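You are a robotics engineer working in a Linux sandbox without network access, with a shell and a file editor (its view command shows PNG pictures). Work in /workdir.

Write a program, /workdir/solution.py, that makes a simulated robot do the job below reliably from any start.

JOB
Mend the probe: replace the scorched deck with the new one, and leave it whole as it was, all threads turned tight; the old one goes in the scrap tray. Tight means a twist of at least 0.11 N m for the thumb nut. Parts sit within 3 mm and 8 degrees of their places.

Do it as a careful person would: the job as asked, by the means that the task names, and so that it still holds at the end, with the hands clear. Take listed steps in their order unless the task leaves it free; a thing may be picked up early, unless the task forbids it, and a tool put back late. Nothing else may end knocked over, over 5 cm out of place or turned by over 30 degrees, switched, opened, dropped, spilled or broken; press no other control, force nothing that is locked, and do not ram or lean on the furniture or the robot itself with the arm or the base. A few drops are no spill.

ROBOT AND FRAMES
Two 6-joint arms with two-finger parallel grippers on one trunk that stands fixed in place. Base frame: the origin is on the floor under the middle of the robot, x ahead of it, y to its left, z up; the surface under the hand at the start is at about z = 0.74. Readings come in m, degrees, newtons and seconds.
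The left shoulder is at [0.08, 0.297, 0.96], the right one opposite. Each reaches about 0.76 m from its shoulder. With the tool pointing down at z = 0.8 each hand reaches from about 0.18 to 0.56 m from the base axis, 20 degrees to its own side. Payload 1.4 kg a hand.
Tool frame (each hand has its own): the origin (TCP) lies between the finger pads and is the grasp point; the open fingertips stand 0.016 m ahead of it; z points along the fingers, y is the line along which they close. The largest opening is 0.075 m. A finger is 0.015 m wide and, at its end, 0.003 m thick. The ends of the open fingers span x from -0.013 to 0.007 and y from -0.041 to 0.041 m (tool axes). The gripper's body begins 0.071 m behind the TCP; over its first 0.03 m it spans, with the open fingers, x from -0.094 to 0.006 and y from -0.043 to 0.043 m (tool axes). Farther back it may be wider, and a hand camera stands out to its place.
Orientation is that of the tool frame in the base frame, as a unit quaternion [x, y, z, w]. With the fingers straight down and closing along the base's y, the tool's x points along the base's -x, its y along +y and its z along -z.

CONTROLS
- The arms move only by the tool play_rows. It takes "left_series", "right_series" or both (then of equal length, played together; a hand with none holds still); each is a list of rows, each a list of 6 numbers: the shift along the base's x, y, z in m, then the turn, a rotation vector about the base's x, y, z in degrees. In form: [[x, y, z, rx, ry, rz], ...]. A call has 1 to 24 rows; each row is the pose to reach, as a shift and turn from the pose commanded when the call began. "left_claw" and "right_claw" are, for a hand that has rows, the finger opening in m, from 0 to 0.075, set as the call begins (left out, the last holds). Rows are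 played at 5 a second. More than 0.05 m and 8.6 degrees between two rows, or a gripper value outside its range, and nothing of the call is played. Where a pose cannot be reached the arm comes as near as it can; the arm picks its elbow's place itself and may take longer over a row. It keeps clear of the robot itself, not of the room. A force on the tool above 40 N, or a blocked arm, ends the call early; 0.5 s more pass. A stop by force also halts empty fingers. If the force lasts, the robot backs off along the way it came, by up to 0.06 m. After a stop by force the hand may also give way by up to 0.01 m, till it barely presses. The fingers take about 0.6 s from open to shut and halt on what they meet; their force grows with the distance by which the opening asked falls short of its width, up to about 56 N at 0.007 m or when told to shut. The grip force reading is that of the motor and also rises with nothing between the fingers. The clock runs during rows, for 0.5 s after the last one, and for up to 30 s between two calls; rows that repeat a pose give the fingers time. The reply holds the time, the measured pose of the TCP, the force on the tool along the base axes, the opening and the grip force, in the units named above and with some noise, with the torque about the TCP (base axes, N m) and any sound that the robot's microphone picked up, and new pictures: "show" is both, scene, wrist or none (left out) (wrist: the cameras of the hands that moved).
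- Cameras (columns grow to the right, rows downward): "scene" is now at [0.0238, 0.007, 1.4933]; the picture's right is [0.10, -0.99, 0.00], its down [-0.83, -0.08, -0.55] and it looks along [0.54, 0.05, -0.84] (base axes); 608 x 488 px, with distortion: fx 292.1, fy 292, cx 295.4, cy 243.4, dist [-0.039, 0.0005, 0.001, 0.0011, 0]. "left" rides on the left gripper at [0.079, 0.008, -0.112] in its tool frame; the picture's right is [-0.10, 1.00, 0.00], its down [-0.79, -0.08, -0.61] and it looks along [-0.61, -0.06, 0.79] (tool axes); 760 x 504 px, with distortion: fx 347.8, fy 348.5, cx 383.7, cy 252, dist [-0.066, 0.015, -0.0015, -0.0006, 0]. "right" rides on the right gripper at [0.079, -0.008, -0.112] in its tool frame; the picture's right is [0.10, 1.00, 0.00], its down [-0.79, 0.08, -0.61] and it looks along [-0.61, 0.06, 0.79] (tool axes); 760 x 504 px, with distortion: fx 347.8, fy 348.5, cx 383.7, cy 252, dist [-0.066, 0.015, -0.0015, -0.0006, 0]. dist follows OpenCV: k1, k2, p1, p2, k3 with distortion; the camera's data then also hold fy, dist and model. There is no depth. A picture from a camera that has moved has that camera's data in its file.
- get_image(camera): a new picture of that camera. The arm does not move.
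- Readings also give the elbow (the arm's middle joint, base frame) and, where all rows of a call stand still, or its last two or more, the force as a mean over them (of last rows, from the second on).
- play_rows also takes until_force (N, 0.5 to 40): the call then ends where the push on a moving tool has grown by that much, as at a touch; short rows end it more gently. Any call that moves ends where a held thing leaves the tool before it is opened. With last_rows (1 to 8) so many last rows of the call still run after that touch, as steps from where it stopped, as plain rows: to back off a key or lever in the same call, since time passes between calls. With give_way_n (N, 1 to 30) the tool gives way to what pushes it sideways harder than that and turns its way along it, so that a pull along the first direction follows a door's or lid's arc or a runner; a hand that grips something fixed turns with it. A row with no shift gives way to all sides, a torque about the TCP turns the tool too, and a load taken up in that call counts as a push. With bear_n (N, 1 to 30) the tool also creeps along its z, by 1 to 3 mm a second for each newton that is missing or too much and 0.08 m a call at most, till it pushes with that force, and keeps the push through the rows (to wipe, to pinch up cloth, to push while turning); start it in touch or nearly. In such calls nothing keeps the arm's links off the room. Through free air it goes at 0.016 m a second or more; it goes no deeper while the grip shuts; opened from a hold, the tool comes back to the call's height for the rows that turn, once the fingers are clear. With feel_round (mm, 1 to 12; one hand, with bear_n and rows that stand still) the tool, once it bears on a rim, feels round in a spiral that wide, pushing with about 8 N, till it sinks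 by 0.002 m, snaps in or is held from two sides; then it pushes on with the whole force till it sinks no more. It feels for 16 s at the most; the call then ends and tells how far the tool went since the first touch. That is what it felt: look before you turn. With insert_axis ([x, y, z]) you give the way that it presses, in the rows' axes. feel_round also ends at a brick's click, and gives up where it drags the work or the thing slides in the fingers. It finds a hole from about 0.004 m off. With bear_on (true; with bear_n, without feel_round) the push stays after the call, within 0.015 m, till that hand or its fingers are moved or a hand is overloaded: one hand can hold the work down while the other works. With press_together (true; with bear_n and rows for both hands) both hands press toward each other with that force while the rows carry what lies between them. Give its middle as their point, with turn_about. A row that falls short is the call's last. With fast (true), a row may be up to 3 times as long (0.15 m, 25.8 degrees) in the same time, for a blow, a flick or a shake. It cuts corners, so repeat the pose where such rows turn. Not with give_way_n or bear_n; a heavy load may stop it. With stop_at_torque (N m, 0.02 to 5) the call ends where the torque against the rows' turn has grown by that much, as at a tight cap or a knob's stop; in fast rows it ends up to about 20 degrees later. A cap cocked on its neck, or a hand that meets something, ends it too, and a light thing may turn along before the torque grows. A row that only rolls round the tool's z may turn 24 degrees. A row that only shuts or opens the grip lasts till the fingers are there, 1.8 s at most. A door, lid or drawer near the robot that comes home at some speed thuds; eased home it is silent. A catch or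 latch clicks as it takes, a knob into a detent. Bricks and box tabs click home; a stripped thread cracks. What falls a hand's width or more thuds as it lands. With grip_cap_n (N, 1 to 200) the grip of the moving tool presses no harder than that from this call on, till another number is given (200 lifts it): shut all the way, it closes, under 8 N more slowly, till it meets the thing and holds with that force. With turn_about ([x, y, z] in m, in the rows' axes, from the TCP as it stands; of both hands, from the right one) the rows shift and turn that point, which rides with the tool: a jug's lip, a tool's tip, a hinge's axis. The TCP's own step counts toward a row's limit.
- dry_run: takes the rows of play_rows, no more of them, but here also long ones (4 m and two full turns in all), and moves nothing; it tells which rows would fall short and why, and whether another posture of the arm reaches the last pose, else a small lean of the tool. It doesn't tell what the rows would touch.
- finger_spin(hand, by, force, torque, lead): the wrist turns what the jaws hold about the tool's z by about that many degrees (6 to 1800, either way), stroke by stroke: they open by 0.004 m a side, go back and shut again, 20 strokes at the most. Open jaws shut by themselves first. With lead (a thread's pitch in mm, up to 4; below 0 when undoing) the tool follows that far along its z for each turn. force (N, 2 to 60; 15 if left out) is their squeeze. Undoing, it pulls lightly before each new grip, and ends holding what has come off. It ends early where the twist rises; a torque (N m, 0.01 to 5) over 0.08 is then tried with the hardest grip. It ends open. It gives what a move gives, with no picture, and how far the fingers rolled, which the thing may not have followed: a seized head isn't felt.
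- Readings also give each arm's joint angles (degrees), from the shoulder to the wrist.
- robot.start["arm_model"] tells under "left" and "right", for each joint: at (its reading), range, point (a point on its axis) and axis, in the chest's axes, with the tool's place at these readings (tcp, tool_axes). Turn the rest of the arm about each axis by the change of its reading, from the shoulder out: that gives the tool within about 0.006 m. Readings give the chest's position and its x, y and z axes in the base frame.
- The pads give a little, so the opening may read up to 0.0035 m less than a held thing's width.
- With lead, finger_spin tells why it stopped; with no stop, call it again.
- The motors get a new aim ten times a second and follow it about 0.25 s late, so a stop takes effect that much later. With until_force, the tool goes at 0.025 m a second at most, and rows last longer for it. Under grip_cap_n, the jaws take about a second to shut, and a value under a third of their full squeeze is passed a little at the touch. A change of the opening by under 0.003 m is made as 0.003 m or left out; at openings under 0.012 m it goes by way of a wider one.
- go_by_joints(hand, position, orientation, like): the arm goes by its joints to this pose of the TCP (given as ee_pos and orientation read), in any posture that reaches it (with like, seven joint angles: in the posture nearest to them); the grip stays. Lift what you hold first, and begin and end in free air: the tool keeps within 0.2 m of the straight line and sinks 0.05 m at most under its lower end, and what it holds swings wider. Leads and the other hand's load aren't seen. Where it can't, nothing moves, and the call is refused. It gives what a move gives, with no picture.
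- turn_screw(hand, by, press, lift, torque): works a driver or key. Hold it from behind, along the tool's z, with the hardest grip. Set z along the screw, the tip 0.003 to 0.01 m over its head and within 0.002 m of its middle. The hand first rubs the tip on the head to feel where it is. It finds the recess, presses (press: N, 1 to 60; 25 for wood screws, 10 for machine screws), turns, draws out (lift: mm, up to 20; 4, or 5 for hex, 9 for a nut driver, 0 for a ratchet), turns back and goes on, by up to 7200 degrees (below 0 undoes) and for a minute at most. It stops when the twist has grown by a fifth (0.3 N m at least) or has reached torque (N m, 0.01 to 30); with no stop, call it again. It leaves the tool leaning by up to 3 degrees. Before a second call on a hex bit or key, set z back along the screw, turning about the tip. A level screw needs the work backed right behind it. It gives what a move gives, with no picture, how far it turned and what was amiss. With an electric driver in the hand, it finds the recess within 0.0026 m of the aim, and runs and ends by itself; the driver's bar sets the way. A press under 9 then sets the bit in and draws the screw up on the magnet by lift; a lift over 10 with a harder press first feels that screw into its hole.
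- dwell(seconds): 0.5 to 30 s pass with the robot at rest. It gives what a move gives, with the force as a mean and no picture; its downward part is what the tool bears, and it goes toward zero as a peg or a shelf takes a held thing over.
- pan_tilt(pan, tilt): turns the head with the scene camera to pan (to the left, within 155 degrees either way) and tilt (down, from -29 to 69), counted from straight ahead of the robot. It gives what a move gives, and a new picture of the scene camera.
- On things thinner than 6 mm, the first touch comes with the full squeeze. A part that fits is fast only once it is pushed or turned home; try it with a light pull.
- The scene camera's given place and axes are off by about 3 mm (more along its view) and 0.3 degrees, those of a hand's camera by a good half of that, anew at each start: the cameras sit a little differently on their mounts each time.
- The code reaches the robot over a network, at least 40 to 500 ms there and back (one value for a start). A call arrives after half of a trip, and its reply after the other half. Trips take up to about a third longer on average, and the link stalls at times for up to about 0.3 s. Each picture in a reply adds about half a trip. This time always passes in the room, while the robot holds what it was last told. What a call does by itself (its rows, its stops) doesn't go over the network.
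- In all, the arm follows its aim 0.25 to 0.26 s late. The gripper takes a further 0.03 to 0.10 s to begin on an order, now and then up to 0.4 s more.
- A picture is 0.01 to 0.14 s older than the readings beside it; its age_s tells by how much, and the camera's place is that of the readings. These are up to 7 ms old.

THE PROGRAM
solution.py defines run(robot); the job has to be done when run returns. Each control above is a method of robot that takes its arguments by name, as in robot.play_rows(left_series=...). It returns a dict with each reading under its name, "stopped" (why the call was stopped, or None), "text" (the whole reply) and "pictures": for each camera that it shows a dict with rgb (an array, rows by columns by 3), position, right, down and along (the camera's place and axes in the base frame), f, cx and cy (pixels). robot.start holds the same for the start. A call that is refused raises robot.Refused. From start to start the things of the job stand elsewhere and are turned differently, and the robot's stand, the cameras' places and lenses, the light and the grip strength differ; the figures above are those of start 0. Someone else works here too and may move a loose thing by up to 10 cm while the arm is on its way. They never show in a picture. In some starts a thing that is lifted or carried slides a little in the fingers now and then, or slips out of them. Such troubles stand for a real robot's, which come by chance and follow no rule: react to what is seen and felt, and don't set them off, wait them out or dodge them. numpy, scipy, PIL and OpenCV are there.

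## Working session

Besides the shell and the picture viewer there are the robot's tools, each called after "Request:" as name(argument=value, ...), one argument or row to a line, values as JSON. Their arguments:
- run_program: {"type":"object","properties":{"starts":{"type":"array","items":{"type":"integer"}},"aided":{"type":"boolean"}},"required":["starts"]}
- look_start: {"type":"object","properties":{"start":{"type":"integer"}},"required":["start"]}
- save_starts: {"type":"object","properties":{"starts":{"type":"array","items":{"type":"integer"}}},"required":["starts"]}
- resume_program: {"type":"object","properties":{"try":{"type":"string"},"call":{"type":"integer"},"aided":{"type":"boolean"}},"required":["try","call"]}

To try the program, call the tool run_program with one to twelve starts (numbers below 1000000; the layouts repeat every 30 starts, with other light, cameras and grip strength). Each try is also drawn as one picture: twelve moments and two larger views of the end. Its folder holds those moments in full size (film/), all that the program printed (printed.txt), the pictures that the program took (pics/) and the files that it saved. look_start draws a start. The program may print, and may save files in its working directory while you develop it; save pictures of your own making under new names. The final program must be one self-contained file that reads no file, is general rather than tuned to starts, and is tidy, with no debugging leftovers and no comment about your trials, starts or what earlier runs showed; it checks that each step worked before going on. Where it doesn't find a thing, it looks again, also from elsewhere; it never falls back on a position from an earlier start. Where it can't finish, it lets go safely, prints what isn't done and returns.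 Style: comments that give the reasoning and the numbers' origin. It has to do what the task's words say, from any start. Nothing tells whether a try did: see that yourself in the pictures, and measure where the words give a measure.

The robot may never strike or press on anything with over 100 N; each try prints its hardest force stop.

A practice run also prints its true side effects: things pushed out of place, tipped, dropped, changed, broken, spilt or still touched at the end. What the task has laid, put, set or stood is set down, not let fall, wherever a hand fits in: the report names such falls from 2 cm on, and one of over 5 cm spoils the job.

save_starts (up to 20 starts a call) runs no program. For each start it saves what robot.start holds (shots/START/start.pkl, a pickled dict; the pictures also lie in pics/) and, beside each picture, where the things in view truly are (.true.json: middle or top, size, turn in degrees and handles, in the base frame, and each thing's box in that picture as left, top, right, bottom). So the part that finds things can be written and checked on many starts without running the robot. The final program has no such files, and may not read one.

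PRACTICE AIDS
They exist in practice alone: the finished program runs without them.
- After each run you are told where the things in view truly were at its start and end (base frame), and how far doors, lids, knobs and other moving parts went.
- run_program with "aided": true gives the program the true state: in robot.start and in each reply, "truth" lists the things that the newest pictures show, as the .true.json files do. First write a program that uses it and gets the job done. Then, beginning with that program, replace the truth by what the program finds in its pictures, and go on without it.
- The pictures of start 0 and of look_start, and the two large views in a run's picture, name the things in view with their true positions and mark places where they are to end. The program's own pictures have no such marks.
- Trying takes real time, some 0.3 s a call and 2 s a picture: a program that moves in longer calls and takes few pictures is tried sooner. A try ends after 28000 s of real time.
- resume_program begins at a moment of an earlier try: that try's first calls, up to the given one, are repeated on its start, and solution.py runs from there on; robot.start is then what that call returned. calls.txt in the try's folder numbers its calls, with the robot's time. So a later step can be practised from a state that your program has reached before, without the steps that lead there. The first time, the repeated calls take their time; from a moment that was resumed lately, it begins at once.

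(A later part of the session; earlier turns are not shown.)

```bash
cd /workdir && cat build.sh dev.sh dev/release.py dev/tdrop.py dev/dl.sh
```

```text
#!/bin/sh
cat /workdir/src/*.py > /workdir/dev/main.py
#!/bin/sh
# make solution.py the dev driver; optional args are passed to drive()
/workdir/build.sh
cat > /workdir/solution.py <<E2
import sys; sys.path.insert(0,'/workdir/dev'); import drv
def run(robot): drv.drive(robot$1)
E2
"""src/*.py -> solution.py without the dev hooks"""
import glob,re,ast
text=''.join(open(f).read() for f in sorted(glob.glob('/workdir/src/*.py')))
lines=[l for l in text.split('\n') if not re.match(r'\s*(log|note)\(',l)]
out='\n'.join(lines)
out=re.sub(r'\n{4,}','\n\n\n',out).rstrip('\n')+'\n'
ast.parse(out)
assert not re.search(r'\b(log|note|truth)\(',out.replace('np.log(','')),re.findall(r'.*\b(?:log|note|truth)\(.*',out)
open('/workdir/solution.py','w').write(out)
print(len(out.split('\n')),'lines; longest',max(map(len,out.split('\n'))))
"""practice only: lets a part fall at a random point of its real way, once a step, to exercise the recovery"""
import sys; sys.path.insert(0,'/workdir/dev')
import drv,pickle,numpy as np,traceback,os
from drv import *
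class D: armed=False;rng=None;part=None;n=0
plain=Arm.play
def play(self,aims,**kw):
    part=self.held
    if D.armed and part is not None and part.name!='probe' and not part.fallen:
        P=np.array([self.forward(q)[0] for q in [self.aim,*aims]]);far=apart(P[1:],P[0])
        if far.max()>0.04:
            moving=np.flatnonzero(apart(P[1:],P[:-1])>0.006);k=D.rng.choice(moving);f=D.rng.random()
            way=[self.aim,*aims];D.armed=False;D.part=part;D.n+=1
            plain(self,[*aims[:k],way[k]+f*(way[k+1]-way[k])])
            log('DROP',part.name,self.carried()[0]*1e3,'gaps',[(o.name,round(float(o.gap(at(self.carried()[0]))-part.radius)*1e3)) for o in S.job.others(part) if o.gap(at(self.carried()[0]))<part.radius+.02])
            keep=self.carried()
            plain(self,way[k+1:k+2]*3,opening=min(part.width+0.012,0.075));plain(self,[self.aim]*4,opening=0.0)
            self.guess_aim(self.reply)
            raise Trouble('dropped on purpose')
    return plain(self,aims,**kw)
Arm.play=play
def state(job):
    out=[]
    for p in (job.new,job.old,job.shell,job.lid,job.nut,job.probe,*job.decks):
        t=S.T.get(NAMES.get(p.name,p.name))
        if t and t['tilt']>8: out.append((p.name,t['tilt']))
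    return out
def after_drop(robot,run,k,last):
    """resume just after the drop of step k"""
    import re
    M.print=lambda *a:None
    robot=Robot(robot);job,S.calls,S.n=pickle.load(open('/workdir/runs/%s/st/%d.pkl'%(run,k),'rb'));job.robot=robot;S.job=job
    for a in job.arms: a.robot=robot;a.guess_aim(robot.start);a.watched=None
    job.table.__dict__.setdefault('ever',job.table.map)
    parts={p.name:p for p in (job.new,job.old,job.shell,job.lid,job.nut,job.probe,*job.decks)}
    for p in parts.values(): p.__dict__.setdefault('landed',None);p.__dict__.setdefault('seen',True)
    text=open('/workdir/runs/%s/log.txt'%run).read().split('STEP %d '%k)[1]
    m=re.search(r'DROP ([a-z ]+) \[([^\]]*)\]',text);part=parts[m[1]];p=np.array(m[2].split(),float)/1e3
    (job.stack if part in job.stack else job.on_table).remove(part)
    if part.keyed and part.home is None: part.home=0.0
    arm=job.worker;arm.held=part;arm.note_grip(p,np.eye(3));part.p=p
    try:
        job.attempt(job.recover,Trouble('x'));print('recovered',part.name,part.p,part in job.stack,state(job))
    except Trouble as e: print('FAIL',e)
    except Exception: log(traceback.format_exc());print(traceback.format_exc()[-600:])
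def run(robot,chance=1.0,resume=None,last=20):
    M.print=lambda *a:None
    robot=Robot(robot);first=0
    if resume:
        first=resume[1];job,S.calls,S.n=pickle.load(open('/workdir/runs/%s/st/%d.pkl'%resume,'rb'));job.robot=robot
        for a in job.arms: a.robot=robot;a.read(robot.start)
    else: job=Job(robot)
    S.job=job;n=int(os.getcwd().split('start')[-1])
    try:
        for k,(task,*step) in enumerate(job.steps()):
            if k<first: continue
            if k>last: break
            D.rng=np.random.default_rng([n,k]);D.armed=D.rng.random()<chance;D.part=None
            dump(job,k);log('STEP',k,task,'wall %.0f'%(time.time()-S.w0));t=S.t
            try: job.attempt(*step)
            except Trouble as e: print('FAIL after',D.n,'drops:',k,task,e,state(job));log('FAIL',e);return
            if D.part: log('RESULT',k,D.part.name,'%.0fs'%(S.t-t),state(job))
        print('ok',D.n,'drops',state(job))
    except Exception: log(traceback.format_exc());print(traceback.format_exc()[-600:])
#!/bin/sh
# condensed log of a drop test from step $2 on
sed -n "/STEP $2 /,\$p" /workdir/runs/$1/log.txt | grep -vE "slide|RISE|#[0-9]+ (lid|nut) \[|  off |held " | cut -c1-190 | sed -E 's/ +/ /g; s/ d \[[^]]*\]//; s/([0-9]\.[0-9])[0-9]{3,}/\1/g; s/ share [0-9.]+//' | awk '/merits/{printf "   m %s %s\n", $4,$5; next} {print}'
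```

```bash
cd /workdir && cat src/a_base.py src/b_vision.py
```

```text
"""Mend the probe: swap the scorched deck for the new one, close the probe up tight, scrap the old deck.

The probe is a base with a threaded rod and a shorter key rod. Over them go four decks (the scorched
one lowest), a clear shell, a lid and a thumb nut.

1. Find the probe, the new deck and the tray; carry the probe to where one arm can lift straight up over it.
2. Undo the nut. Take the parts off one by one and stand each on bare table.
3. Put on the new deck, then the other parts in their old order.
4. Run the nut down and tighten it against the other hand, reading the twist in both wrists.
5. With the table clear again, stand the scorched deck in the tray. Put the probe back and take the hands away.

The arms' readings are off by more than the holes have play. So each move that matters goes by the
hand's camera, which sees the held part and its goal in one picture. Each step checks its result; if it
has failed, the program takes stock of what has slipped, been moved or fallen over, and tries it again.

Lengths are in m and angles in degrees, unless a comment says otherwise; joint angles are in radians.
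"""
from contextlib import suppress
from functools import partial

import cv2
import numpy as np
from scipy.ndimage import gaussian_filter1d
from scipy.spatial.transform import Rotation

rad, deg, norm = np.radians, np.degrees, np.linalg.norm
MM = 1e-3
TABLE = 0.74
UP = np.array([0.0, 0.0, 1.0])
AHEAD = np.array([0.48, 0.0])  # the middle of what both hands reach


class Trouble(Exception):
    """A step that could not be done; the text says which."""


class Lost(Trouble):
    def __init__(self, thing, how="is not where it was"):
        super().__init__(f"the {thing.name} {how}")
        self.thing = thing


def rot(vector):
    return Rotation.from_rotvec(vector).as_matrix()


def rotvec(matrix):
    return Rotation.from_matrix(matrix).as_rotvec()


def unit(v):
    return v / norm(v, axis=-1, keepdims=True)


def wrap(angle):
    return (angle + 180) % 360 - 180


def turned(yaw):
    return rot(UP * rad(yaw))


def yaw_of(R):
    return deg(np.arctan2(R[1, 0], R[0, 0]))


def heading_of(R):
    """The yaw of a hand, by the line along which its fingers close."""
    return deg(np.arctan2(-R[0, 1], R[1, 1]))


def tilt_of(R):
    return deg(np.arccos(np.clip(R[2, 2], -1, 1)))


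def pitch_of(R):
    return deg(np.arctan2(-R[2, 0], -R[2, 2]))


def orient(yaw, pitch=0.0):
    """Fingers down, the camera behind them as seen along yaw; pitch swings the fingers ahead."""
    return turned(yaw) @ rot([0, -rad(pitch), 0]) @ np.diag([-1.0, 1.0, -1.0])


def at(xy, height=0.0):
    """The point so high above a place on the table."""
    return np.array([xy[0], xy[1], TABLE + height])


def apart(a, b):
    return norm(a[..., :2] - b[..., :2], axis=-1)


def lattice(*axes):
    return np.stack(np.meshgrid(*axes), -1).reshape(-1, len(axes)).astype(float)


def cheapest(options, *surcharges):
    """The best of (cost, *choice), or None. Surcharges are slow to work out, so they are asked only
    of choices that can still win; they are infinite for those that are ruled out."""
    best, least = None, np.inf
    for cost, *choice in sorted(options, key=lambda option: option[0]):
        if cost >= least - 0.1:
            break
        for surcharge in surcharges:
            cost += surcharge(*choice) if cost < least else 0
        if cost < least:
            best, least = (cost, *choice), cost
    return best


# ---------------------------------------------------------------------------------------------
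# Pictures and the fitting of outlines
# ---------------------------------------------------------------------------------------------

# Directions in RGB: how the inside of an outline differs from what lies outside it.
ANY = np.zeros(3)
DARK = -unit(np.ones(3))
RED, GREEN = unit(np.array([2.0, -1, -1])), unit(np.array([-0.55, 0.80, -0.25]))
BLUE, PURPLE = unit(np.array([-0.65, -0.10, 0.75])), unit(np.array([-0.14, -0.63, 0.77]))
YELLOW = unit(np.array([0.54, 0.26, -0.80]))


class View:
    """A picture with its lens and its place (t, R) in the base frame."""

    def __init__(self, picture):
        self.img = picture["rgb"].astype(np.float32)
        self.K = np.array([[picture["f"], 0, picture["cx"]],
                           [0, picture.get("fy", picture["f"]), picture["cy"]], [0, 0, 1.0]])
        self.dist = np.array(picture.get("dist", np.zeros(5)), float)
        u, _, vt = np.linalg.svd(np.c_[picture["right"], picture["down"], picture["along"]])
        self.R, self.t = u @ vt, np.array(picture["position"], float)
        self.blocked = np.zeros(self.img.shape[:2], np.float32)

    def px(self, points):
        """Pixels of base-frame points; what lies behind or far beside the lens lands off the picture."""
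        c = (points - self.t) @ self.R
        x, y = (np.clip(c[..., k] / np.maximum(c[..., 2], 1e-4), -1.6, 1.6) for k in (0, 1))
        k1, k2, p1, p2, k3 = self.dist
        r = x * x + y * y
        g = 1 + r * (k1 + r * (k2 + r * k3))
        u = x * g + 2 * p1 * x * y + p2 * (r + 2 * x * x)
        v = y * g + p1 * (r + 2 * y * y) + 2 * p2 * x * y
        return np.stack([u * self.K[0, 0] + self.K[0, 2], v * self.K[1, 1] + self.K[1, 2]], -1)

    def sample(self, uv, image=None):
        image = self.img if image is None else image
        m = np.asarray(uv, np.float32).reshape(-1, uv.shape[-2], 2)
        out = cv2.remap(image, m[..., 0], m[..., 1], cv2.INTER_LINEAR, borderMode=cv2.BORDER_REPLICATE)
        return out.reshape(uv.shape[:-1] + image.shape[2:])

    def sees(self, uv):
        size = np.array(self.img.shape[1::-1])
        return (uv > 3).all(-1) & (uv < size - 4).all(-1) & (self.sample(uv, self.blocked) < 0.01)

    def block(self, points, margin=3):
        """Leave out of all fits what the hull of these points covers."""
        hull = cv2.convexHull(np.round(self.px(points)).astype(np.int32))
        cv2.fillPoly(self.blocked, [hull], 1)
        cv2.polylines(self.blocked, [hull], True, 1, 2 * margin)

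    def from_above(self, xy, reach, height, cell):
        """The picture redrawn on a level plane: its points, their colours, and which are in sight."""
        steps = np.arange(-reach, reach + cell / 2, cell)
        points = at(xy, height) + np.stack(np.broadcast_arrays(steps[:, None], steps, 0.0), -1)
        uv = self.px(points)
        return points, self.sample(uv), self.sees(uv)

    def likeness(self, colours, hue):
        """0..1 for how clearly colours have this hue. Most of a picture is grey: that sets the white."""
        c = colours / unit(np.median(self.img[::4, ::4].reshape(-1, 3), axis=0))
        c = (c - c.mean(-1, keepdims=True)) / (c.mean(-1, keepdims=True) + 10)
        along = c @ hue
        return np.clip((along - 1.8 * norm(c - along[..., None] * hue, axis=-1) - 0.05) / 0.15, 0, 1)


class Shape:
    """Edges of a thing, and upright cylinders that hide edges, in its own frame; given in mm."""

    def __init__(self):
        self.solids, self.rings, self.flanks, self.lines, self.blocks = [], [], [], [], []

    def solid(self, r, z0, z1, x=0, y=0):
        self.solids.append(np.array([x, y, r, z0, z1]) * MM)
        return self

    def ring(self, r, z, inside=ANY, x=0, y=0):
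        self.rings.append((*np.array([x, y, r, z]) * MM, inside))
        return self

    def flank(self, r, z0, z1, inside=ANY, x=0, y=0):
        self.flanks.append((*np.array([x, y, r, z0, z1]) * MM, inside))
        return self

    def line(self, a, b, inside=ANY):
        self.lines.append((np.array(a) * MM, np.array(b) * MM, inside))
        return self

    def box(self, x0, x1, y0, y1, z, inside=ANY):
        corners = [(x0, y0, z), (x1, y0, z), (x1, y1, z), (x0, y1, z)]
        for k in range(4):
            self.line(corners[k - 1], corners[k], inside)
        return self

    def block(self, x, y, z, inside):
        """The silhouette of a block that reaches so far from the origin."""
        self.blocks.append((np.array([(-x, -y), (x, -y), (x, y), (-x, y)]) * MM, z * MM, inside))
        return self

    def outline(self, eye, gap):
        """Points on the edges that an eye sees, about gap apart, their tangents and inside colours."""
        pieces = []
        for x, y, r, z, inside in self.rings:
            a = np.linspace(0, 2 * np.pi, max(12, int(2 * np.pi * r / gap)), endpoint=False)
            pieces.append((np.c_[x + r * np.cos(a), y + r * np.sin(a), 0 * a + z],
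                           np.c_[-np.sin(a), np.cos(a), 0 * a] * np.sign(eye[2] - z), inside))
        lines = list(self.lines)
        for x, y, r, z0, z1, inside in self.flanks:
            dx, dy = eye[:2] - [x, y]
            if np.hypot(dx, dy) > 1.2 * r:
                for side in (1, -1):
                    a = np.arctan2(dy, dx) + side * np.arccos(r / np.hypot(dx, dy))
                    ends = [np.array([x + r * np.cos(a), y + r * np.sin(a), z]) for z in (z0, z1)]
                    lines.append((*ends[::side], inside))
        for corners, z, inside in self.blocks:  # the foot of the sides that face the eye, the top of the others
            sides = [(a, b, z * ((eye[:2] - a) @ (a + b) < 0)) for a, b in zip(corners, np.roll(corners, -1, 0))]
            loop = np.array([(*corner, level) for a, b, level in sides for corner in (a, b)])
            lines += [(a, b, inside) for a, b in zip(loop, np.roll(loop, -1, 0)) if (a != b).any()]
        for a, b, inside in lines:
            n = max(2, int(norm(np.cross(b - a, unit(eye - a))) / gap))
            pieces.append((a + (np.arange(n)[:, None] + 0.5) / n * (b - a), np.tile(unit(b - a), (n, 1)), inside))
        points, tangents = (np.vstack([piece[k] for piece in pieces]) for k in (0, 1))
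        inside = np.vstack([np.tile(piece[2], (len(piece[0]), 1)) for piece in pieces])
        ray, seen = eye - points, np.ones(len(points), bool)
        for x, y, r, z0, z1 in self.solids:  # shrunk by 0.2 mm, so that none hides its own edges
            o = points[:, :2] - [x, y]
            a, b = (ray[:, :2] ** 2).sum(1) + 1e-12, (o * ray[:, :2]).sum(1)
            root = np.sqrt(np.maximum(b * b - a * ((o * o).sum(1) - (r - 2e-4) ** 2), 0))
            levels = np.sort((np.array([[z0 + 2e-4], [z1 - 2e-4]]) - points[:, 2]) / ray[:, 2], axis=0)
            enter = np.maximum(np.maximum((-b - root) / a, levels[0]), 0)
            seen &= enter >= np.minimum((-b + root) / a, levels[1])
        return points[seen], tangents[seen], inside[seen]


class Edges:
    """Edge strength along the normals of a drawn outline, and how the outline moves with its pose."""

    def __init__(self, view, shape, p, R, span):
        points, tangents, inside = shape.outline((view.t - p) @ R, 2.5 * norm(view.t - p) / view.K[0, 0])
        arms = points @ R.T
        uv = view.px(p + arms)
        keep = view.sees(uv)
        self.count, self.share, self.information = int(keep.sum()), keep.mean(), np.zeros((6, 6))
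        if self.count < 12:
            return
        arms, uv, inside = arms[keep], uv[keep], inside[keep]
        along = unit(view.px(p + arms + 1e-4 * tangents[keep] @ R.T) - uv)
        normal = np.c_[-along[:, 1], along[:, 0]]
        shift = np.stack([((view.px(p + arms + 1e-5 * e) - uv) * normal).sum(1) / 1e-5 for e in np.eye(3)], 1)
        self.J = np.c_[shift, np.cross(arms, shift)]
        self.uv, self.normal = uv, normal
        steps = np.arange(-span - 2, span + 2.01, 0.5)
        profile = sum(view.sample(uv[:, None] + normal[:, None] * steps[:, None] + along[:, None] * k)
                      for k in (-1, 0, 1)) / 3
        slope = 2 * gaussian_filter1d(profile, 1.6, axis=1, order=1)[:, 4:-4]
        signed = np.maximum(-(slope * inside[:, None]).sum(2), 0)
        self.steps = steps[4:-4]
        self.strength = e = np.where(inside.any(1)[:, None], signed, norm(slope, axis=2))
        self.crest = np.pad((e[:, 1:-1] >= e[:, :-2]) & (e[:, 1:-1] > e[:, 2:]), ((0, 0), (1, 1)))

    def refine(self, x, prior, weight, widths):
        """Robust least squares to the nearest crests; widths (px) narrow from round to round."""
        e, rows = self.strength, np.arange(self.count)
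        for width in widths:
            near = np.exp(-0.5 * ((self.steps - (self.J @ x)[:, None]) / (1.2 * width)) ** 2)
            k = np.clip((np.sqrt(e) * near * self.crest).argmax(1), 1, len(self.steps) - 2)
            a, b, c = e[rows, k - 1], e[rows, k], e[rows, k + 1]
            offset = self.steps[k] + 0.5 * np.clip(0.5 * (a - c) / np.minimum(a - 2 * b + c, -1e-6), -1, 1)
            b = b * self.crest[rows, k]
            w = b * b / (b * b + 16) / (1 + ((offset - self.J @ x) / width) ** 2) ** 2
            self.information = self.J.T @ (self.J * w[:, None])
            x = np.linalg.solve(self.information + weight, self.J.T @ (w * offset) + weight @ prior)
        # Grain gives slopes of up to about 2.5 grey levels a pixel.
        self.met = (np.abs(offset - self.J @ x) < 0.8) & (b > 2.5)
        return x

    def consensus(self, prior, weight):
        """The pose that most edges agree on, from many random sets of six crests."""
        e = self.strength
        chance = (e * e / (e * e + 36) * self.crest).ravel() ** 2 + 1e-9
        drawn = np.random.default_rng(0).choice(e.size, (1500, 6), p=chance / chance.sum())
        point, step = np.divmod(drawn, len(self.steps))
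        Jt = self.J[point].transpose(0, 2, 1)
        poses = np.linalg.solve(Jt @ self.J[point] + weight,
                                Jt @ self.steps[step][..., None] + (weight @ prior)[:, None])[..., 0]

        def score(xs):
            k = np.round((xs @ self.J.T - self.steps[0]) * 2).astype(int)
            hit = e[np.arange(self.count), np.clip(k, 0, len(self.steps) - 1)] * (k >= 0) * (k < len(self.steps))
            return (hit * hit / (hit * hit + 25)).sum(1) - ((xs - prior) @ weight * (xs - prior)).sum(1)

        best = np.vstack([poses[np.argsort(-score(poses))[:12]], np.zeros(6)])
        best = np.array([self.refine(x, prior, weight, (2, 1.2, 0.8)) for x in best])
        return best[score(best).argmax()]


class Fit:
    """The pose of a shape in a view. doubt: of the first guess, sideways and in height (mm), in tilt
    and in yaw (degrees). good: the share of the outline in sight that meets an edge."""

    def __init__(self, view, shape, p, R, doubt, spans=(10, 4)):
        side, height, tilt, yaw = doubt
        weight = np.diag(np.r_[np.array([side, side, height]) * MM, rad([tilt, tilt, yaw])] ** -2.0)
        self.p, self.R, self.good = p, R, 0.0
        for span in (*spans, 0, 0):
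            self.edges = edges = Edges(view, shape, self.p, self.R, max(span, 3))
            if edges.count < 12 or edges.share < 0.2:
                return
            prior = np.r_[p - self.p, rotvec(R @ self.R.T)]
            x = edges.consensus(prior, weight) if span else edges.refine(np.zeros(6), prior, weight, (1, 0.7, 0.5))
            self.p, self.R = self.p + x[:3], rot(x[3:]) @ self.R
        self.good = edges.met.mean()


def edge_field(colours):
    """The edges' directions, as cosine and sine of the doubled angle: so either side may be the brighter."""
    down, right = np.gradient(cv2.GaussianBlur(colours, (0, 0), 1.0), axis=(0, 1))
    return (np.dstack([(down * down - right * right).sum(2), 2 * (down * right).sum(2)])
            / ((down * down + right * right).sum(2) + 6)[..., None])


def sweep(view, shape, tiles, poses):
    """Try a shape all over these 40 mm tiles of the table, in each pose (shift of its origin, R). Returns
    the ten in which its outline runs best along the picture's edges."""
    sharp = view.img - cv2.GaussianBlur(view.img, (0, 0), 3)  # rid of the soft edges of shadows
    field = cv2.GaussianBlur(edge_field(sharp) * (1 - view.blocked[..., None]), (0, 0), 1.5)
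    field[[0, -1]] = field[:, [0, -1]] = 0
    shifts, found = MM * lattice(range(-18, 19, 4), range(-18, 19, 4), [0]), []
    for tile in tiles:
        for shift, R in poses:
            points, tangents, _ = shape.outline((view.t - tile - shift) @ R, 0.005)
            points = tile + shift + points @ R.T
            angle = 2 * np.arctan2(*(view.px(points + MM * tangents @ R.T) - view.px(points)).T)
            edges = view.sample(view.px(points + shifts[:, None]), field)
            score = -(edges * np.c_[np.cos(angle), np.sin(angle)]).sum(-1).mean(-1)
            found.append((score.max(), tile + shift + shifts[score.argmax()], R))
    return [(p, R) for _, p, R in sorted(found, key=lambda one: -one[0])[:10]]


def find_discs(view, xy, reach, radius, height, hue):
    """Places within reach of xy where a level disc of this radius and hue may be: the best few."""
    cell = max(0.001, 0.7 * norm(view.t - at(xy, height)) / view.K[0, 0])
    points, colours, seen = view.from_above(xy, reach + 1.5 * radius, height, cell)
    n = int(1.4 * radius / cell)
    dx, dy = np.mgrid[-n:n + 1, -n:n + 1] * cell
    r = np.hypot(dx, dy)

    def mean(image, kernel, factor=1.0):
        kernel = (kernel * factor / kernel.sum()).astype(np.float32)
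        return cv2.filter2D((image * seen).astype(np.float32), -1, kernel, borderType=cv2.BORDER_CONSTANT)

    field, rim, angle = edge_field(colours), np.exp(-0.5 * ((r - radius) / cell) ** 2), 2 * np.arctan2(dy, dx)
    score = mean(field[..., 0], rim, np.cos(angle)) + mean(field[..., 1], rim, np.sin(angle))
    if hue is not None:
        like = view.likeness(colours, hue)
        inside = mean(like, r < radius)
        score = (score + inside - mean(like, (r > 1.2 * radius) & (r < 1.4 * radius))) * (inside > 0.2)
    score = score * (apart(points, xy) < reach)
    peak = (score == cv2.dilate(score, np.ones((n, n), np.uint8))) & (score > 0.15)
    return [at(p) for p in points[peak][np.argsort(-score[peak])[:int(2 + 15 * reach)]]]


class Table:
    """Where the scene camera sees bare table: smooth, and of the tint that most of it has."""
    CELL = 0.005

    def __init__(self, view, earlier):
        self.points, colours, seen = view.from_above(AHEAD, 0.7, 0.0, self.CELL)
        colours = cv2.GaussianBlur(colours, (0, 0), 0.8)
        grey = colours.mean(-1) + 1
        tint = colours / grey[..., None]
        middle = (np.abs(self.points[..., :2] - AHEAD) < [0.13, 0.3]).all(-1)
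        # Shadows dim the table by up to 40 %, but softly: under 4 % from cell to cell.
        bare = (seen & (norm(tint - np.median(tint[middle], axis=0), axis=-1) < 0.09)
                & (grey > 0.5 * np.median(grey[middle])) & (norm(np.gradient(np.log(grey)), axis=0) < 0.045))
        labels = cv2.connectedComponents(bare.astype(np.uint8), connectivity=4)[1]
        bare = (labels == np.bincount(labels[middle & bare], minlength=1).argmax()).astype(np.uint8)
        self.map = self.CELL * (cv2.distanceTransform(bare, cv2.DIST_L2, 5)
                                - cv2.distanceTransform(1 - bare, cv2.DIST_L2, 5))
        self.eye, self.ever = view.t, self.map if earlier is None else np.maximum(self.map, earlier.ever)

    def room(self, p, ever=False):
        """How far the table is bare around a place, or has ever been; below zero, how far it is to bare table."""
        cells = np.round((p[..., :2] - self.points[0, 0, :2]) / self.CELL).astype(int).clip(0, len(self.map) - 1)
        return (self.ever if ever else self.map)[cells[..., 0], cells[..., 1]]

    def take(self, p, radius):
        self.map = np.minimum(self.map, apart(self.points, p) - radius)

    def spots(self, radius):
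        points = self.points[::3, ::3].reshape(-1, 3)
        return points[self.room(points) > radius]

    def strays(self, known):
        """The places where something covers what was bare table, and is none of the known things."""
        cells, places = self.points[(self.map < 0) & (self.ever > 0.01)], []
        for thing in known:
            cells = cells[thing.gap(np.linspace(cells, cells + 0.2 * (self.eye - cells), 12)).min(0) > 0.012]
        near = apart(cells[:, None], cells) < 0.06
        while near.sum(1).max(initial=0) > 8:  # the nut covers about twice as many cells
            patch = near[near.sum(1).argmax()]
            places.append(cells[patch].mean(0))
            near = near & ~patch
        return places
```

```bash
cd /workdir && cat src/c_parts.py src/e_plan.py
```

```text
# ---------------------------------------------------------------------------------------------
# The things of the job. Sizes are measured on close pictures of them; a thing's origin is the
# middle of its underside, and a deck's x points at its key hole.
# ---------------------------------------------------------------------------------------------

BASE_TOP, KEY_TOP, ROD_TOP = 0.030, 0.094, 0.124  # above the table
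WEIGHT = 4  # N, of the whole probe, by the arms' readings; single parts are too light to matter
KEY_ARM, HOLE = 17, 2.8  # mm: from the rod to the key rod; the radius of the holes for the rod


def circle(radius, z):
    a = np.linspace(0, 2 * np.pi, 24, endpoint=False)
    return np.c_[radius * np.cos(a), radius * np.sin(a), 0 * a + z]


class Part:
    """In mm: radius and face of its disc, its whole height, its underside's height in the probe, and
    the height over its underside at which the fingertips hold it. squeeze in N; pitch of the hand
    that takes it off the probe or puts it on."""

    def __init__(self, name, hue, radius, face, top, seat, grip, squeeze, pitch=0):
        self.name, self.hue, self.squeeze, self.pitch = name, hue, squeeze, pitch
        self.radius, self.face, self.top, self.seat, self.grip = np.array([radius, face, top, seat, grip]) * MM
        self.keyed = name.endswith("deck")
        self.p, self.R = None, np.eye(3)
        self.home = None  # the yaw at which it sat in the probe
        self.fallen = False  # or may have: true from when it is dropped until it is seen standing
        self.landed = None  # where it came down, until it is touched again
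        self.seen = True  # in the fingers, at the last look

    @property
    def width(self):
        return 2 * self.radius

    @property
    def opening(self):
        return min(self.width + 0.02, 0.075)

    def draw(self, shape, z=0.0, marks=True):
        """Add the part's edges to a shape, its underside z mm up."""
        r, face = self.radius / MM, z + self.face / MM
        if self.name == "shell":
            return shape.ring(r, face).ring(26, face).ring(r, z).flank(r, z, face)
        low = z + 4 * (self.name == "nut")  # the nut's wheel stands on a collar
        shape.solid(r, low, face).ring(r, face).ring(r, low).flank(r, low, face)
        if self.keyed:
            shape.solid(6, face, z + 18).ring(6, z + 18).ring(HOLE, z)
            if marks:
                shape.ring(2.1, face, DARK, x=KEY_ARM).box(-4.2, 7.8, 9.4, 18.4, face + 1.4)
        elif self.name == "nut":  # it mirrors its surroundings: at times only its hole shows, or its face
            shape.ring(r, face).solid(6.5, z, low).ring(6.5, z).ring(6.5, z).flank(6.5, z, low)
            for end in (z, face) * 4:
                shape.ring(HOLE, end)
        elif marks:
            shape.ring(HOLE, face, DARK)
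        return shape

    def shape(self, marks=True):
        return self.draw(Shape(), marks=marks or not self.keyed)

    def side_shape(self):
        """What shows of the part when it lies on its side."""
        if self.name != "nut":
            return self.shape(marks=False)
        shape = Shape().solid(11.7, 4, 14).ring(11.7, 4).ring(11.7, 14).ring(6.5, 0).flank(6.5, 0, 4)
        for knurl in circle(11.7, 4):
            shape.line(knurl, knurl + 10 * UP)
        return shape

    def fallen_shape(self, view, p, R):
        return self.side_shape() if abs(unit(view.t - p) @ R[:, 2]) < 0.6 else self.shape(marks=False)

    def candidates(self, view, xy, reach, floor=0.0):
        return [(p + floor * UP, np.eye(3)) for radius in [self.radius] + [HOLE * MM] * (self.name == "nut")
                for p in find_discs(view, xy, reach, radius, floor + self.face, self.hue)]

    def merit(self, view, fit):
        """How sure a fit is, by its outline, its colour and the end that faces the camera."""
        facing = unit(view.t - fit.p) @ fit.R[:, 2]

        def colours(*radii, z=self.face * (facing > 0)):
            return view.sample(view.px(fit.p + np.vstack([circle(r * MM, z) for r in radii]) @ fit.R.T))

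        if self.fallen and self.hue is not None and view.likeness(colours(20, z=self.face / 2), self.hue).mean() < 0.2:
            return fit.good - 0.3  # then only a very good outline will do, as under soot
        if abs(facing) < 0.3:
            return fit.good + 0.1 * (self.name == "nut")
        if self.name == "nut":
            # Where its rim hardly shows, its hole is plainly darker than its face. Its underside has all the
            # edges of its top and the collar's too, so it wins a tie.
            hole = min(np.median(colours(1)) / np.median(colours(5)), 1)
            return fit.good + 0.25 - 0.4 * hole + 0.1 * (facing < 0)
        if self.keyed and self.fallen:  # hub, chips and lettering take up a third of its top; its underside is plain
            face = colours(5, 8, 11, 14)
            usual = np.median(face, axis=0)
            plain = np.mean(norm(face - usual, axis=1) > 0.25 * norm(usual)) < 0.12
            return fit.good - 0.5 * (plain == (facing > 0))
        return fit.good

    def corners(self):
        return np.vstack([circle(self.radius, 0), circle(self.radius, self.face), self.top * UP])

    def hull(self):
        return self.p + self.corners() @ self.R.T

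    def foot(self, p, R):
        """Where the grip is reckoned from in this pose. A fallen part is taken by its middle, and the pads
        meet a part 5 mm above the fingertips."""
        return p + self.fallen * (self.face / 2 * R[:, 2] - (self.grip + 0.005) * UP)

    def crown(self):
        """Where the grip is reckoned from, for the fingertips to rest on the middle of its top."""
        hull = self.hull()
        return np.r_[hull.mean(0)[:2], hull[:, 2].max() - self.grip]

    def bulk(self):
        """Radius and height of upright cylinders that hold all of it."""
        return [(self.radius, self.top)]

    def gap(self, points):
        """How far these points are from the part."""
        aside, above = apart(points, self.p), points[..., 2] - self.p[2]
        return np.min([np.hypot(np.maximum(aside - r, 0), np.maximum(above - top, 0)) for r, top in self.bulk()], 0)


class Probe(Part):
    """The base with the parts that are on it. It is carried by the nut; the heavy base keeps it upright."""

    def __init__(self, decks, shell, lid, nut):
        super().__init__("probe", RED, 29, 112, 131, 0, 117, 200)
        self.stack, self.shell, self.lid, self.nut = [*decks, shell, lid, nut], shell, lid, nut

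    @property
    def width(self):
        return self.nut.width

    def shape(self, marks=True):
        shape = Shape().solid(29, 0, 30).ring(29, 0, DARK).flank(29, 0, 30, DARK)
        if self.lid in self.stack:
            return self.lid.draw(shape.solid(29, 30, 102), 102, marks=False)
        if self.shell in self.stack:
            return shape.solid(29, 30, 84).ring(25, 94).ring(6, 102).flank(2.5, 102, 120)
        for deck in self.stack:
            deck.draw(shape, deck.seat / MM, marks=False)
        return shape.ring(29, 30).flank(2.5, 30 + 18 * len(self.stack), 120)

    def bulk(self):
        return [(self.radius, BASE_TOP), ((KEY_ARM + 2) * MM, KEY_TOP), (HOLE * MM, ROD_TOP),
                *((part.radius, part.seat + part.top) for part in self.stack)]

    def candidates(self, view, xy, reach, floor=0.0):
        discs = [(part.radius, part.seat + part.face, part.hue) for part in self.stack if part.hue is not None]
        radius, face, hue = discs[-1] if discs else (self.radius, BASE_TOP, None)
        return [(p, np.eye(3)) for p in find_discs(view, xy, reach, radius, face, hue)]


class Tray:
    name, hue, keyed, fallen, radius, top, floor = "scrap tray", RED, False, False, 0.05, 0.025, 0.004
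    HALF = np.array([0.065, 0.05])  # to its corner posts; the inside is 4 mm less

    def __init__(self):
        self.p, self.R = None, np.eye(3)

    def shape(self, marks=True):
        return Shape().block(64, 49, 23, RED).box(-61, 61, -46, 46, 23)

    def candidates(self, view, xy, reach, floor=0.0):
        """The pose at which its rectangle covers the most red, with the least red around it."""
        cell = 0.004
        points, colours, seen = view.from_above(xy, reach + 0.1, 0.015, cell)
        red = ((view.likeness(colours, RED) - 0.5) * seen).astype(np.float32)
        offsets = np.moveaxis(np.mgrid[-26:27, -26:27], 0, -1) * cell
        best = []
        for yaw in range(0, 180, 6):
            beyond = (np.abs(offsets @ turned(yaw)[:2, :2]) - self.HALF).max(-1)
            inside, frame = beyond < 0, (beyond > 0.004) & (beyond < 0.02)
            kernel = (inside / inside.sum() - 0.5 * frame / frame.sum()).astype(np.float32)
            score = cv2.filter2D(red, -1, kernel, borderType=cv2.BORDER_CONSTANT) * (apart(points, xy) < reach)
            best.append((score.max(), at(points.reshape(-1, 3)[score.argmax()]), turned(yaw)))
        score, p, R = max(best, key=lambda found: found[0])
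        return [(p, R)] if score > 0.2 else []

    def merit(self, view, fit):
        return fit.good + 0.15  # its thin walls and its label leave much of its outline unmet

    def hull(self):
        return self.p + lattice([-1, 1], [-1, 1], [0, 1]) * np.r_[self.HALF, self.top] @ self.R.T

    def contains(self, part):
        return (np.abs((part.p - self.p) @ self.R)[:2] < self.HALF - part.radius + 0.005).all()

    def gap(self, points):
        """How far these points are from the walls."""
        local = (points - self.p) @ self.R
        beyond = np.abs(local[..., :2]) - self.HALF
        aside = norm(np.maximum(beyond, 0), axis=-1) + np.maximum(-beyond.max(-1) - 0.004, 0)
        return np.hypot(aside, np.maximum(local[..., 2] - self.top, 0))


def find_thing(view, thing, reach, floor, doubt, free):
    """The best fit near where the thing was, at a place that is free. A camera that looks nearly level judges
    distance poorly at first, so unless the fit is good it is tried again more widely."""
    shape, (height, tilt) = thing.shape(marks=False), doubt
    starts = [(at(thing.p, floor), turned(yaw_of(thing.R)))]
    starts += [(p, R) for p, R in thing.candidates(view, thing.p, reach, floor) if free(p)]
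    fits = []
    for side, spans in ((1 + height, (10, 4)), (8, (24, 8))):
        fits += [Fit(view, shape, p, R, (side, height, tilt, 5), spans) for p, R in starts]
        best = max(fits, key=lambda fit: thing.merit(view, fit) * fit.edges.share ** 0.5)
        if best.good > 0.8:
            break
    return best


def find_fallen(view, part, reach, doubt, free, hint):
    """The best fit, if any, of a part that lies on its side or upside down; a deck then rests on its hub,
    level or leaning by 23 degrees. hint: where it would stand, if it did."""
    def fitted(p, R):
        fit = Fit(view, part.fallen_shape(view, p, R), p, R, (5, doubt[0], doubt[1] + 5 * part.keyed, 8),
                  (4,) if part.name == "nut" else (10, 4))
        if fit.good and part.name != "nut":  # a rim seen edge-on counts once, or any straight edge would pass for it
            uv = fit.edges.uv
            fit.good = np.average(fit.edges.met, weights=1 / (norm(uv[:, None] - uv, axis=-1) < 5).sum(1))
        return fit

    def best(starts):
        return max((fitted(p, R) for p, R in starts), key=lambda fit: part.merit(view, fit) * fit.edges.share ** 0.5)

    def resting(tilt, yaw):
        R = turned(yaw) @ rot([0, rad(tilt), 0])
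        corners = part.corners() @ R.T
        return -np.r_[corners.mean(0)[:2], corners[:, 2].min()], R

    last, middle = [(part.p, part.R)] * int(tilt_of(part.R) > 60), at(part.hull().mean(0))
    if last and part.merit(view, fit := best(last)) > 0.8:
        return fit
    tiles = [p for p in middle + 0.04 * lattice(range(-4, 5), range(-4, 5), [0]) if apart(p, middle) < reach + 0.02]
    alike = part.name in ("shell", "lid")  # their two ends look the same
    starts = sweep(view, part.side_shape(), tiles, [resting(90, yaw) for yaw in range(0, 180 if alike else 360, 10)])
    if part.keyed:
        starts += sweep(view, part.side_shape(), tiles, [resting(157, yaw) for yaw in range(0, 360, 45)])[:4]
    if part.keyed or part.name == "nut":
        shift, R = resting(180, 0)
        places = [p for p, _ in part.candidates(view, middle, reach, part.top - part.face)]
        starts += [(at(p) + shift, R) for p in (hint, *places)]
    starts = [(p, R) for p, R in starts if free(p + part.face / 2 * R[:, 2], part.face / 4)] + last
    if not starts:
        return None
    fit = best(starts)
    # A thing topples top first, away from where it has landed, and stays that way round as it rolls.
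    top = part.R[:, 2] if part.landed is None else at(fit.p + part.face / 2 * fit.R[:, 2]) - part.landed
    if alike and fit.R[:, 2] @ top < 0:
        fit.p, fit.R = fit.p + part.face * fit.R[:, 2], fit.R * [1, -1, -1]
    return fit


def key_yaw(view, p, R, hue):
    """By how much a deck's key hole is turned from R's x. Seen from the hub, the black chip lies to the
    left of that hole, the bright can to its right and the lettering opposite."""
    yaws = rad(np.arange(0, 360, 2.0))[:, None]

    def patch(xs, ys, z):
        x, y = (g.ravel() * MM for g in np.meshgrid(xs, ys))
        local = np.stack(np.broadcast_arrays(x * np.cos(yaws) - y * np.sin(yaws),
                                             x * np.sin(yaws) + y * np.cos(yaws), z * MM), -1)
        return view.sample(view.px(p + local @ R.T))

    around = patch([13.5, 20.5], [-1, 0, 1], 10)
    plain = np.median(around.reshape(-1, 3), axis=0)

    def coloured(colours):
        return np.clip((colours / colours.mean(-1, keepdims=True).clip(5) - 1) @ hue
                       / ((plain / plain.mean() - 1) @ hue), 0, 1).mean(1)

    def bright(colours):
        return colours.mean((1, 2))

    along = np.linspace(-3.5, 6.5, 6)
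    chip, can = patch(along, [11, 14, 17], 11), patch(along, [-11, -14, -17], 12.5)
    beside = patch([-7, 10], [-17, -14, -11, 11, 14, 17], 10)
    hole = patch([16, 17, 18], [-1, 0, 1], 10)
    score = (2 * coloured(beside) - coloured(chip) - coloured(can) + coloured(around)
             - np.clip(bright(hole) / bright(around), 0.4, 1.1))
    return float(deg(yaws[score.argmax(), 0]))



# ---------------------------------------------------------------------------------------------
# Choosing grips and places. Costs are in rough units of "one drawback": 90 degrees of swing of
# the hand from straight out, 20 degrees of pitch, or 0.2 m more to travel.
# ---------------------------------------------------------------------------------------------

SWINGS = (0, 20, -20, 45, -45, 70, -70, 95, -95)
STEEPEST = np.array([-32, 49])  # pitched any more, the hand's body or its camera would meet the table
PITCHES = (-20, 0, 15, 27, 37, 44, 49)


def anyhow(arm, pitch, twist):
    """The goal of a part for which any grip will do."""
    return 0.0


def overpitch(pitch):
    return abs(pitch - np.clip(pitch, *STEEPEST))


def grip_point(part, p, R):
    """Where the TCP must be for the pads to meet the part, standing at p, just above the fingertips."""
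    pad = MM * np.array([-4 * R[2, 0], 0, 11.5])
    lowest = (FINGER[2:5] * [1, 0, 1] @ R[2]).min()
    return np.r_[p[:2] - (R @ pad)[:2], p[2] + part.grip - lowest]


def lack(value, wanted):
    return max(wanted - value, 0)


def hindrance(arm, part, p, swing, pitch, others, opening=None):
    """The cost of having the hand on a part at p, and on its way down to it; infinite if it can't be done.
    Places are known to some millimetres only, so the cost rises steeply over the last 10 mm before each limit:
    then what is planned can still be done when the part turns out to stand a little elsewhere."""
    R = orient(arm.bearing(p) + swing, pitch)
    tcp = grip_point(part, p, R)
    q = arm.reach(tcp, R)
    if q is None or any(np.abs(q - barred).max() < rad(12) for barred in arm.barred):
        return np.inf
    way = np.array(arm.above(tcp, R, TABLE + 0.17 + part.fallen * (0.01 + part.face / 2)))
    points = way[:, None] + hand_points(R, opening or part.opening)
    to_trunk = (points[..., 0] - arm.shoulder[0] - np.where(points[..., 2] < 0.87, 0.11, 0.075)).min()
    to_things = min([thing.gap(points).min() for thing in others], default=1)
    if to_trunk < 0 or to_things < 0.004 or arm.reach(way[-1], R) is None:
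        return np.inf
    beyond = tcp + np.outer([0.003, 0.007, 0.012], unit(np.r_[tcp[:2] - arm.shoulder, 0]))
    stretch = lack(deg(arm.plane_angles(tcp, R)[2]), 40) / 25 + 1.5 * sum(arm.reach(b, R) is None for b in beyond)
    sight = np.linspace(tcp, tcp + R @ arm.eye_t, 8)
    hidden = any(thing.gap(sight).min() < 0.003 for thing in others if isinstance(thing, Part))
    return (lack(to_trunk, 0.025) / 0.004 + lack(to_things, 0.025) / 0.006 + lack(to_things, 0.01) / 0.0015
            + stretch + 3 * hidden)
```

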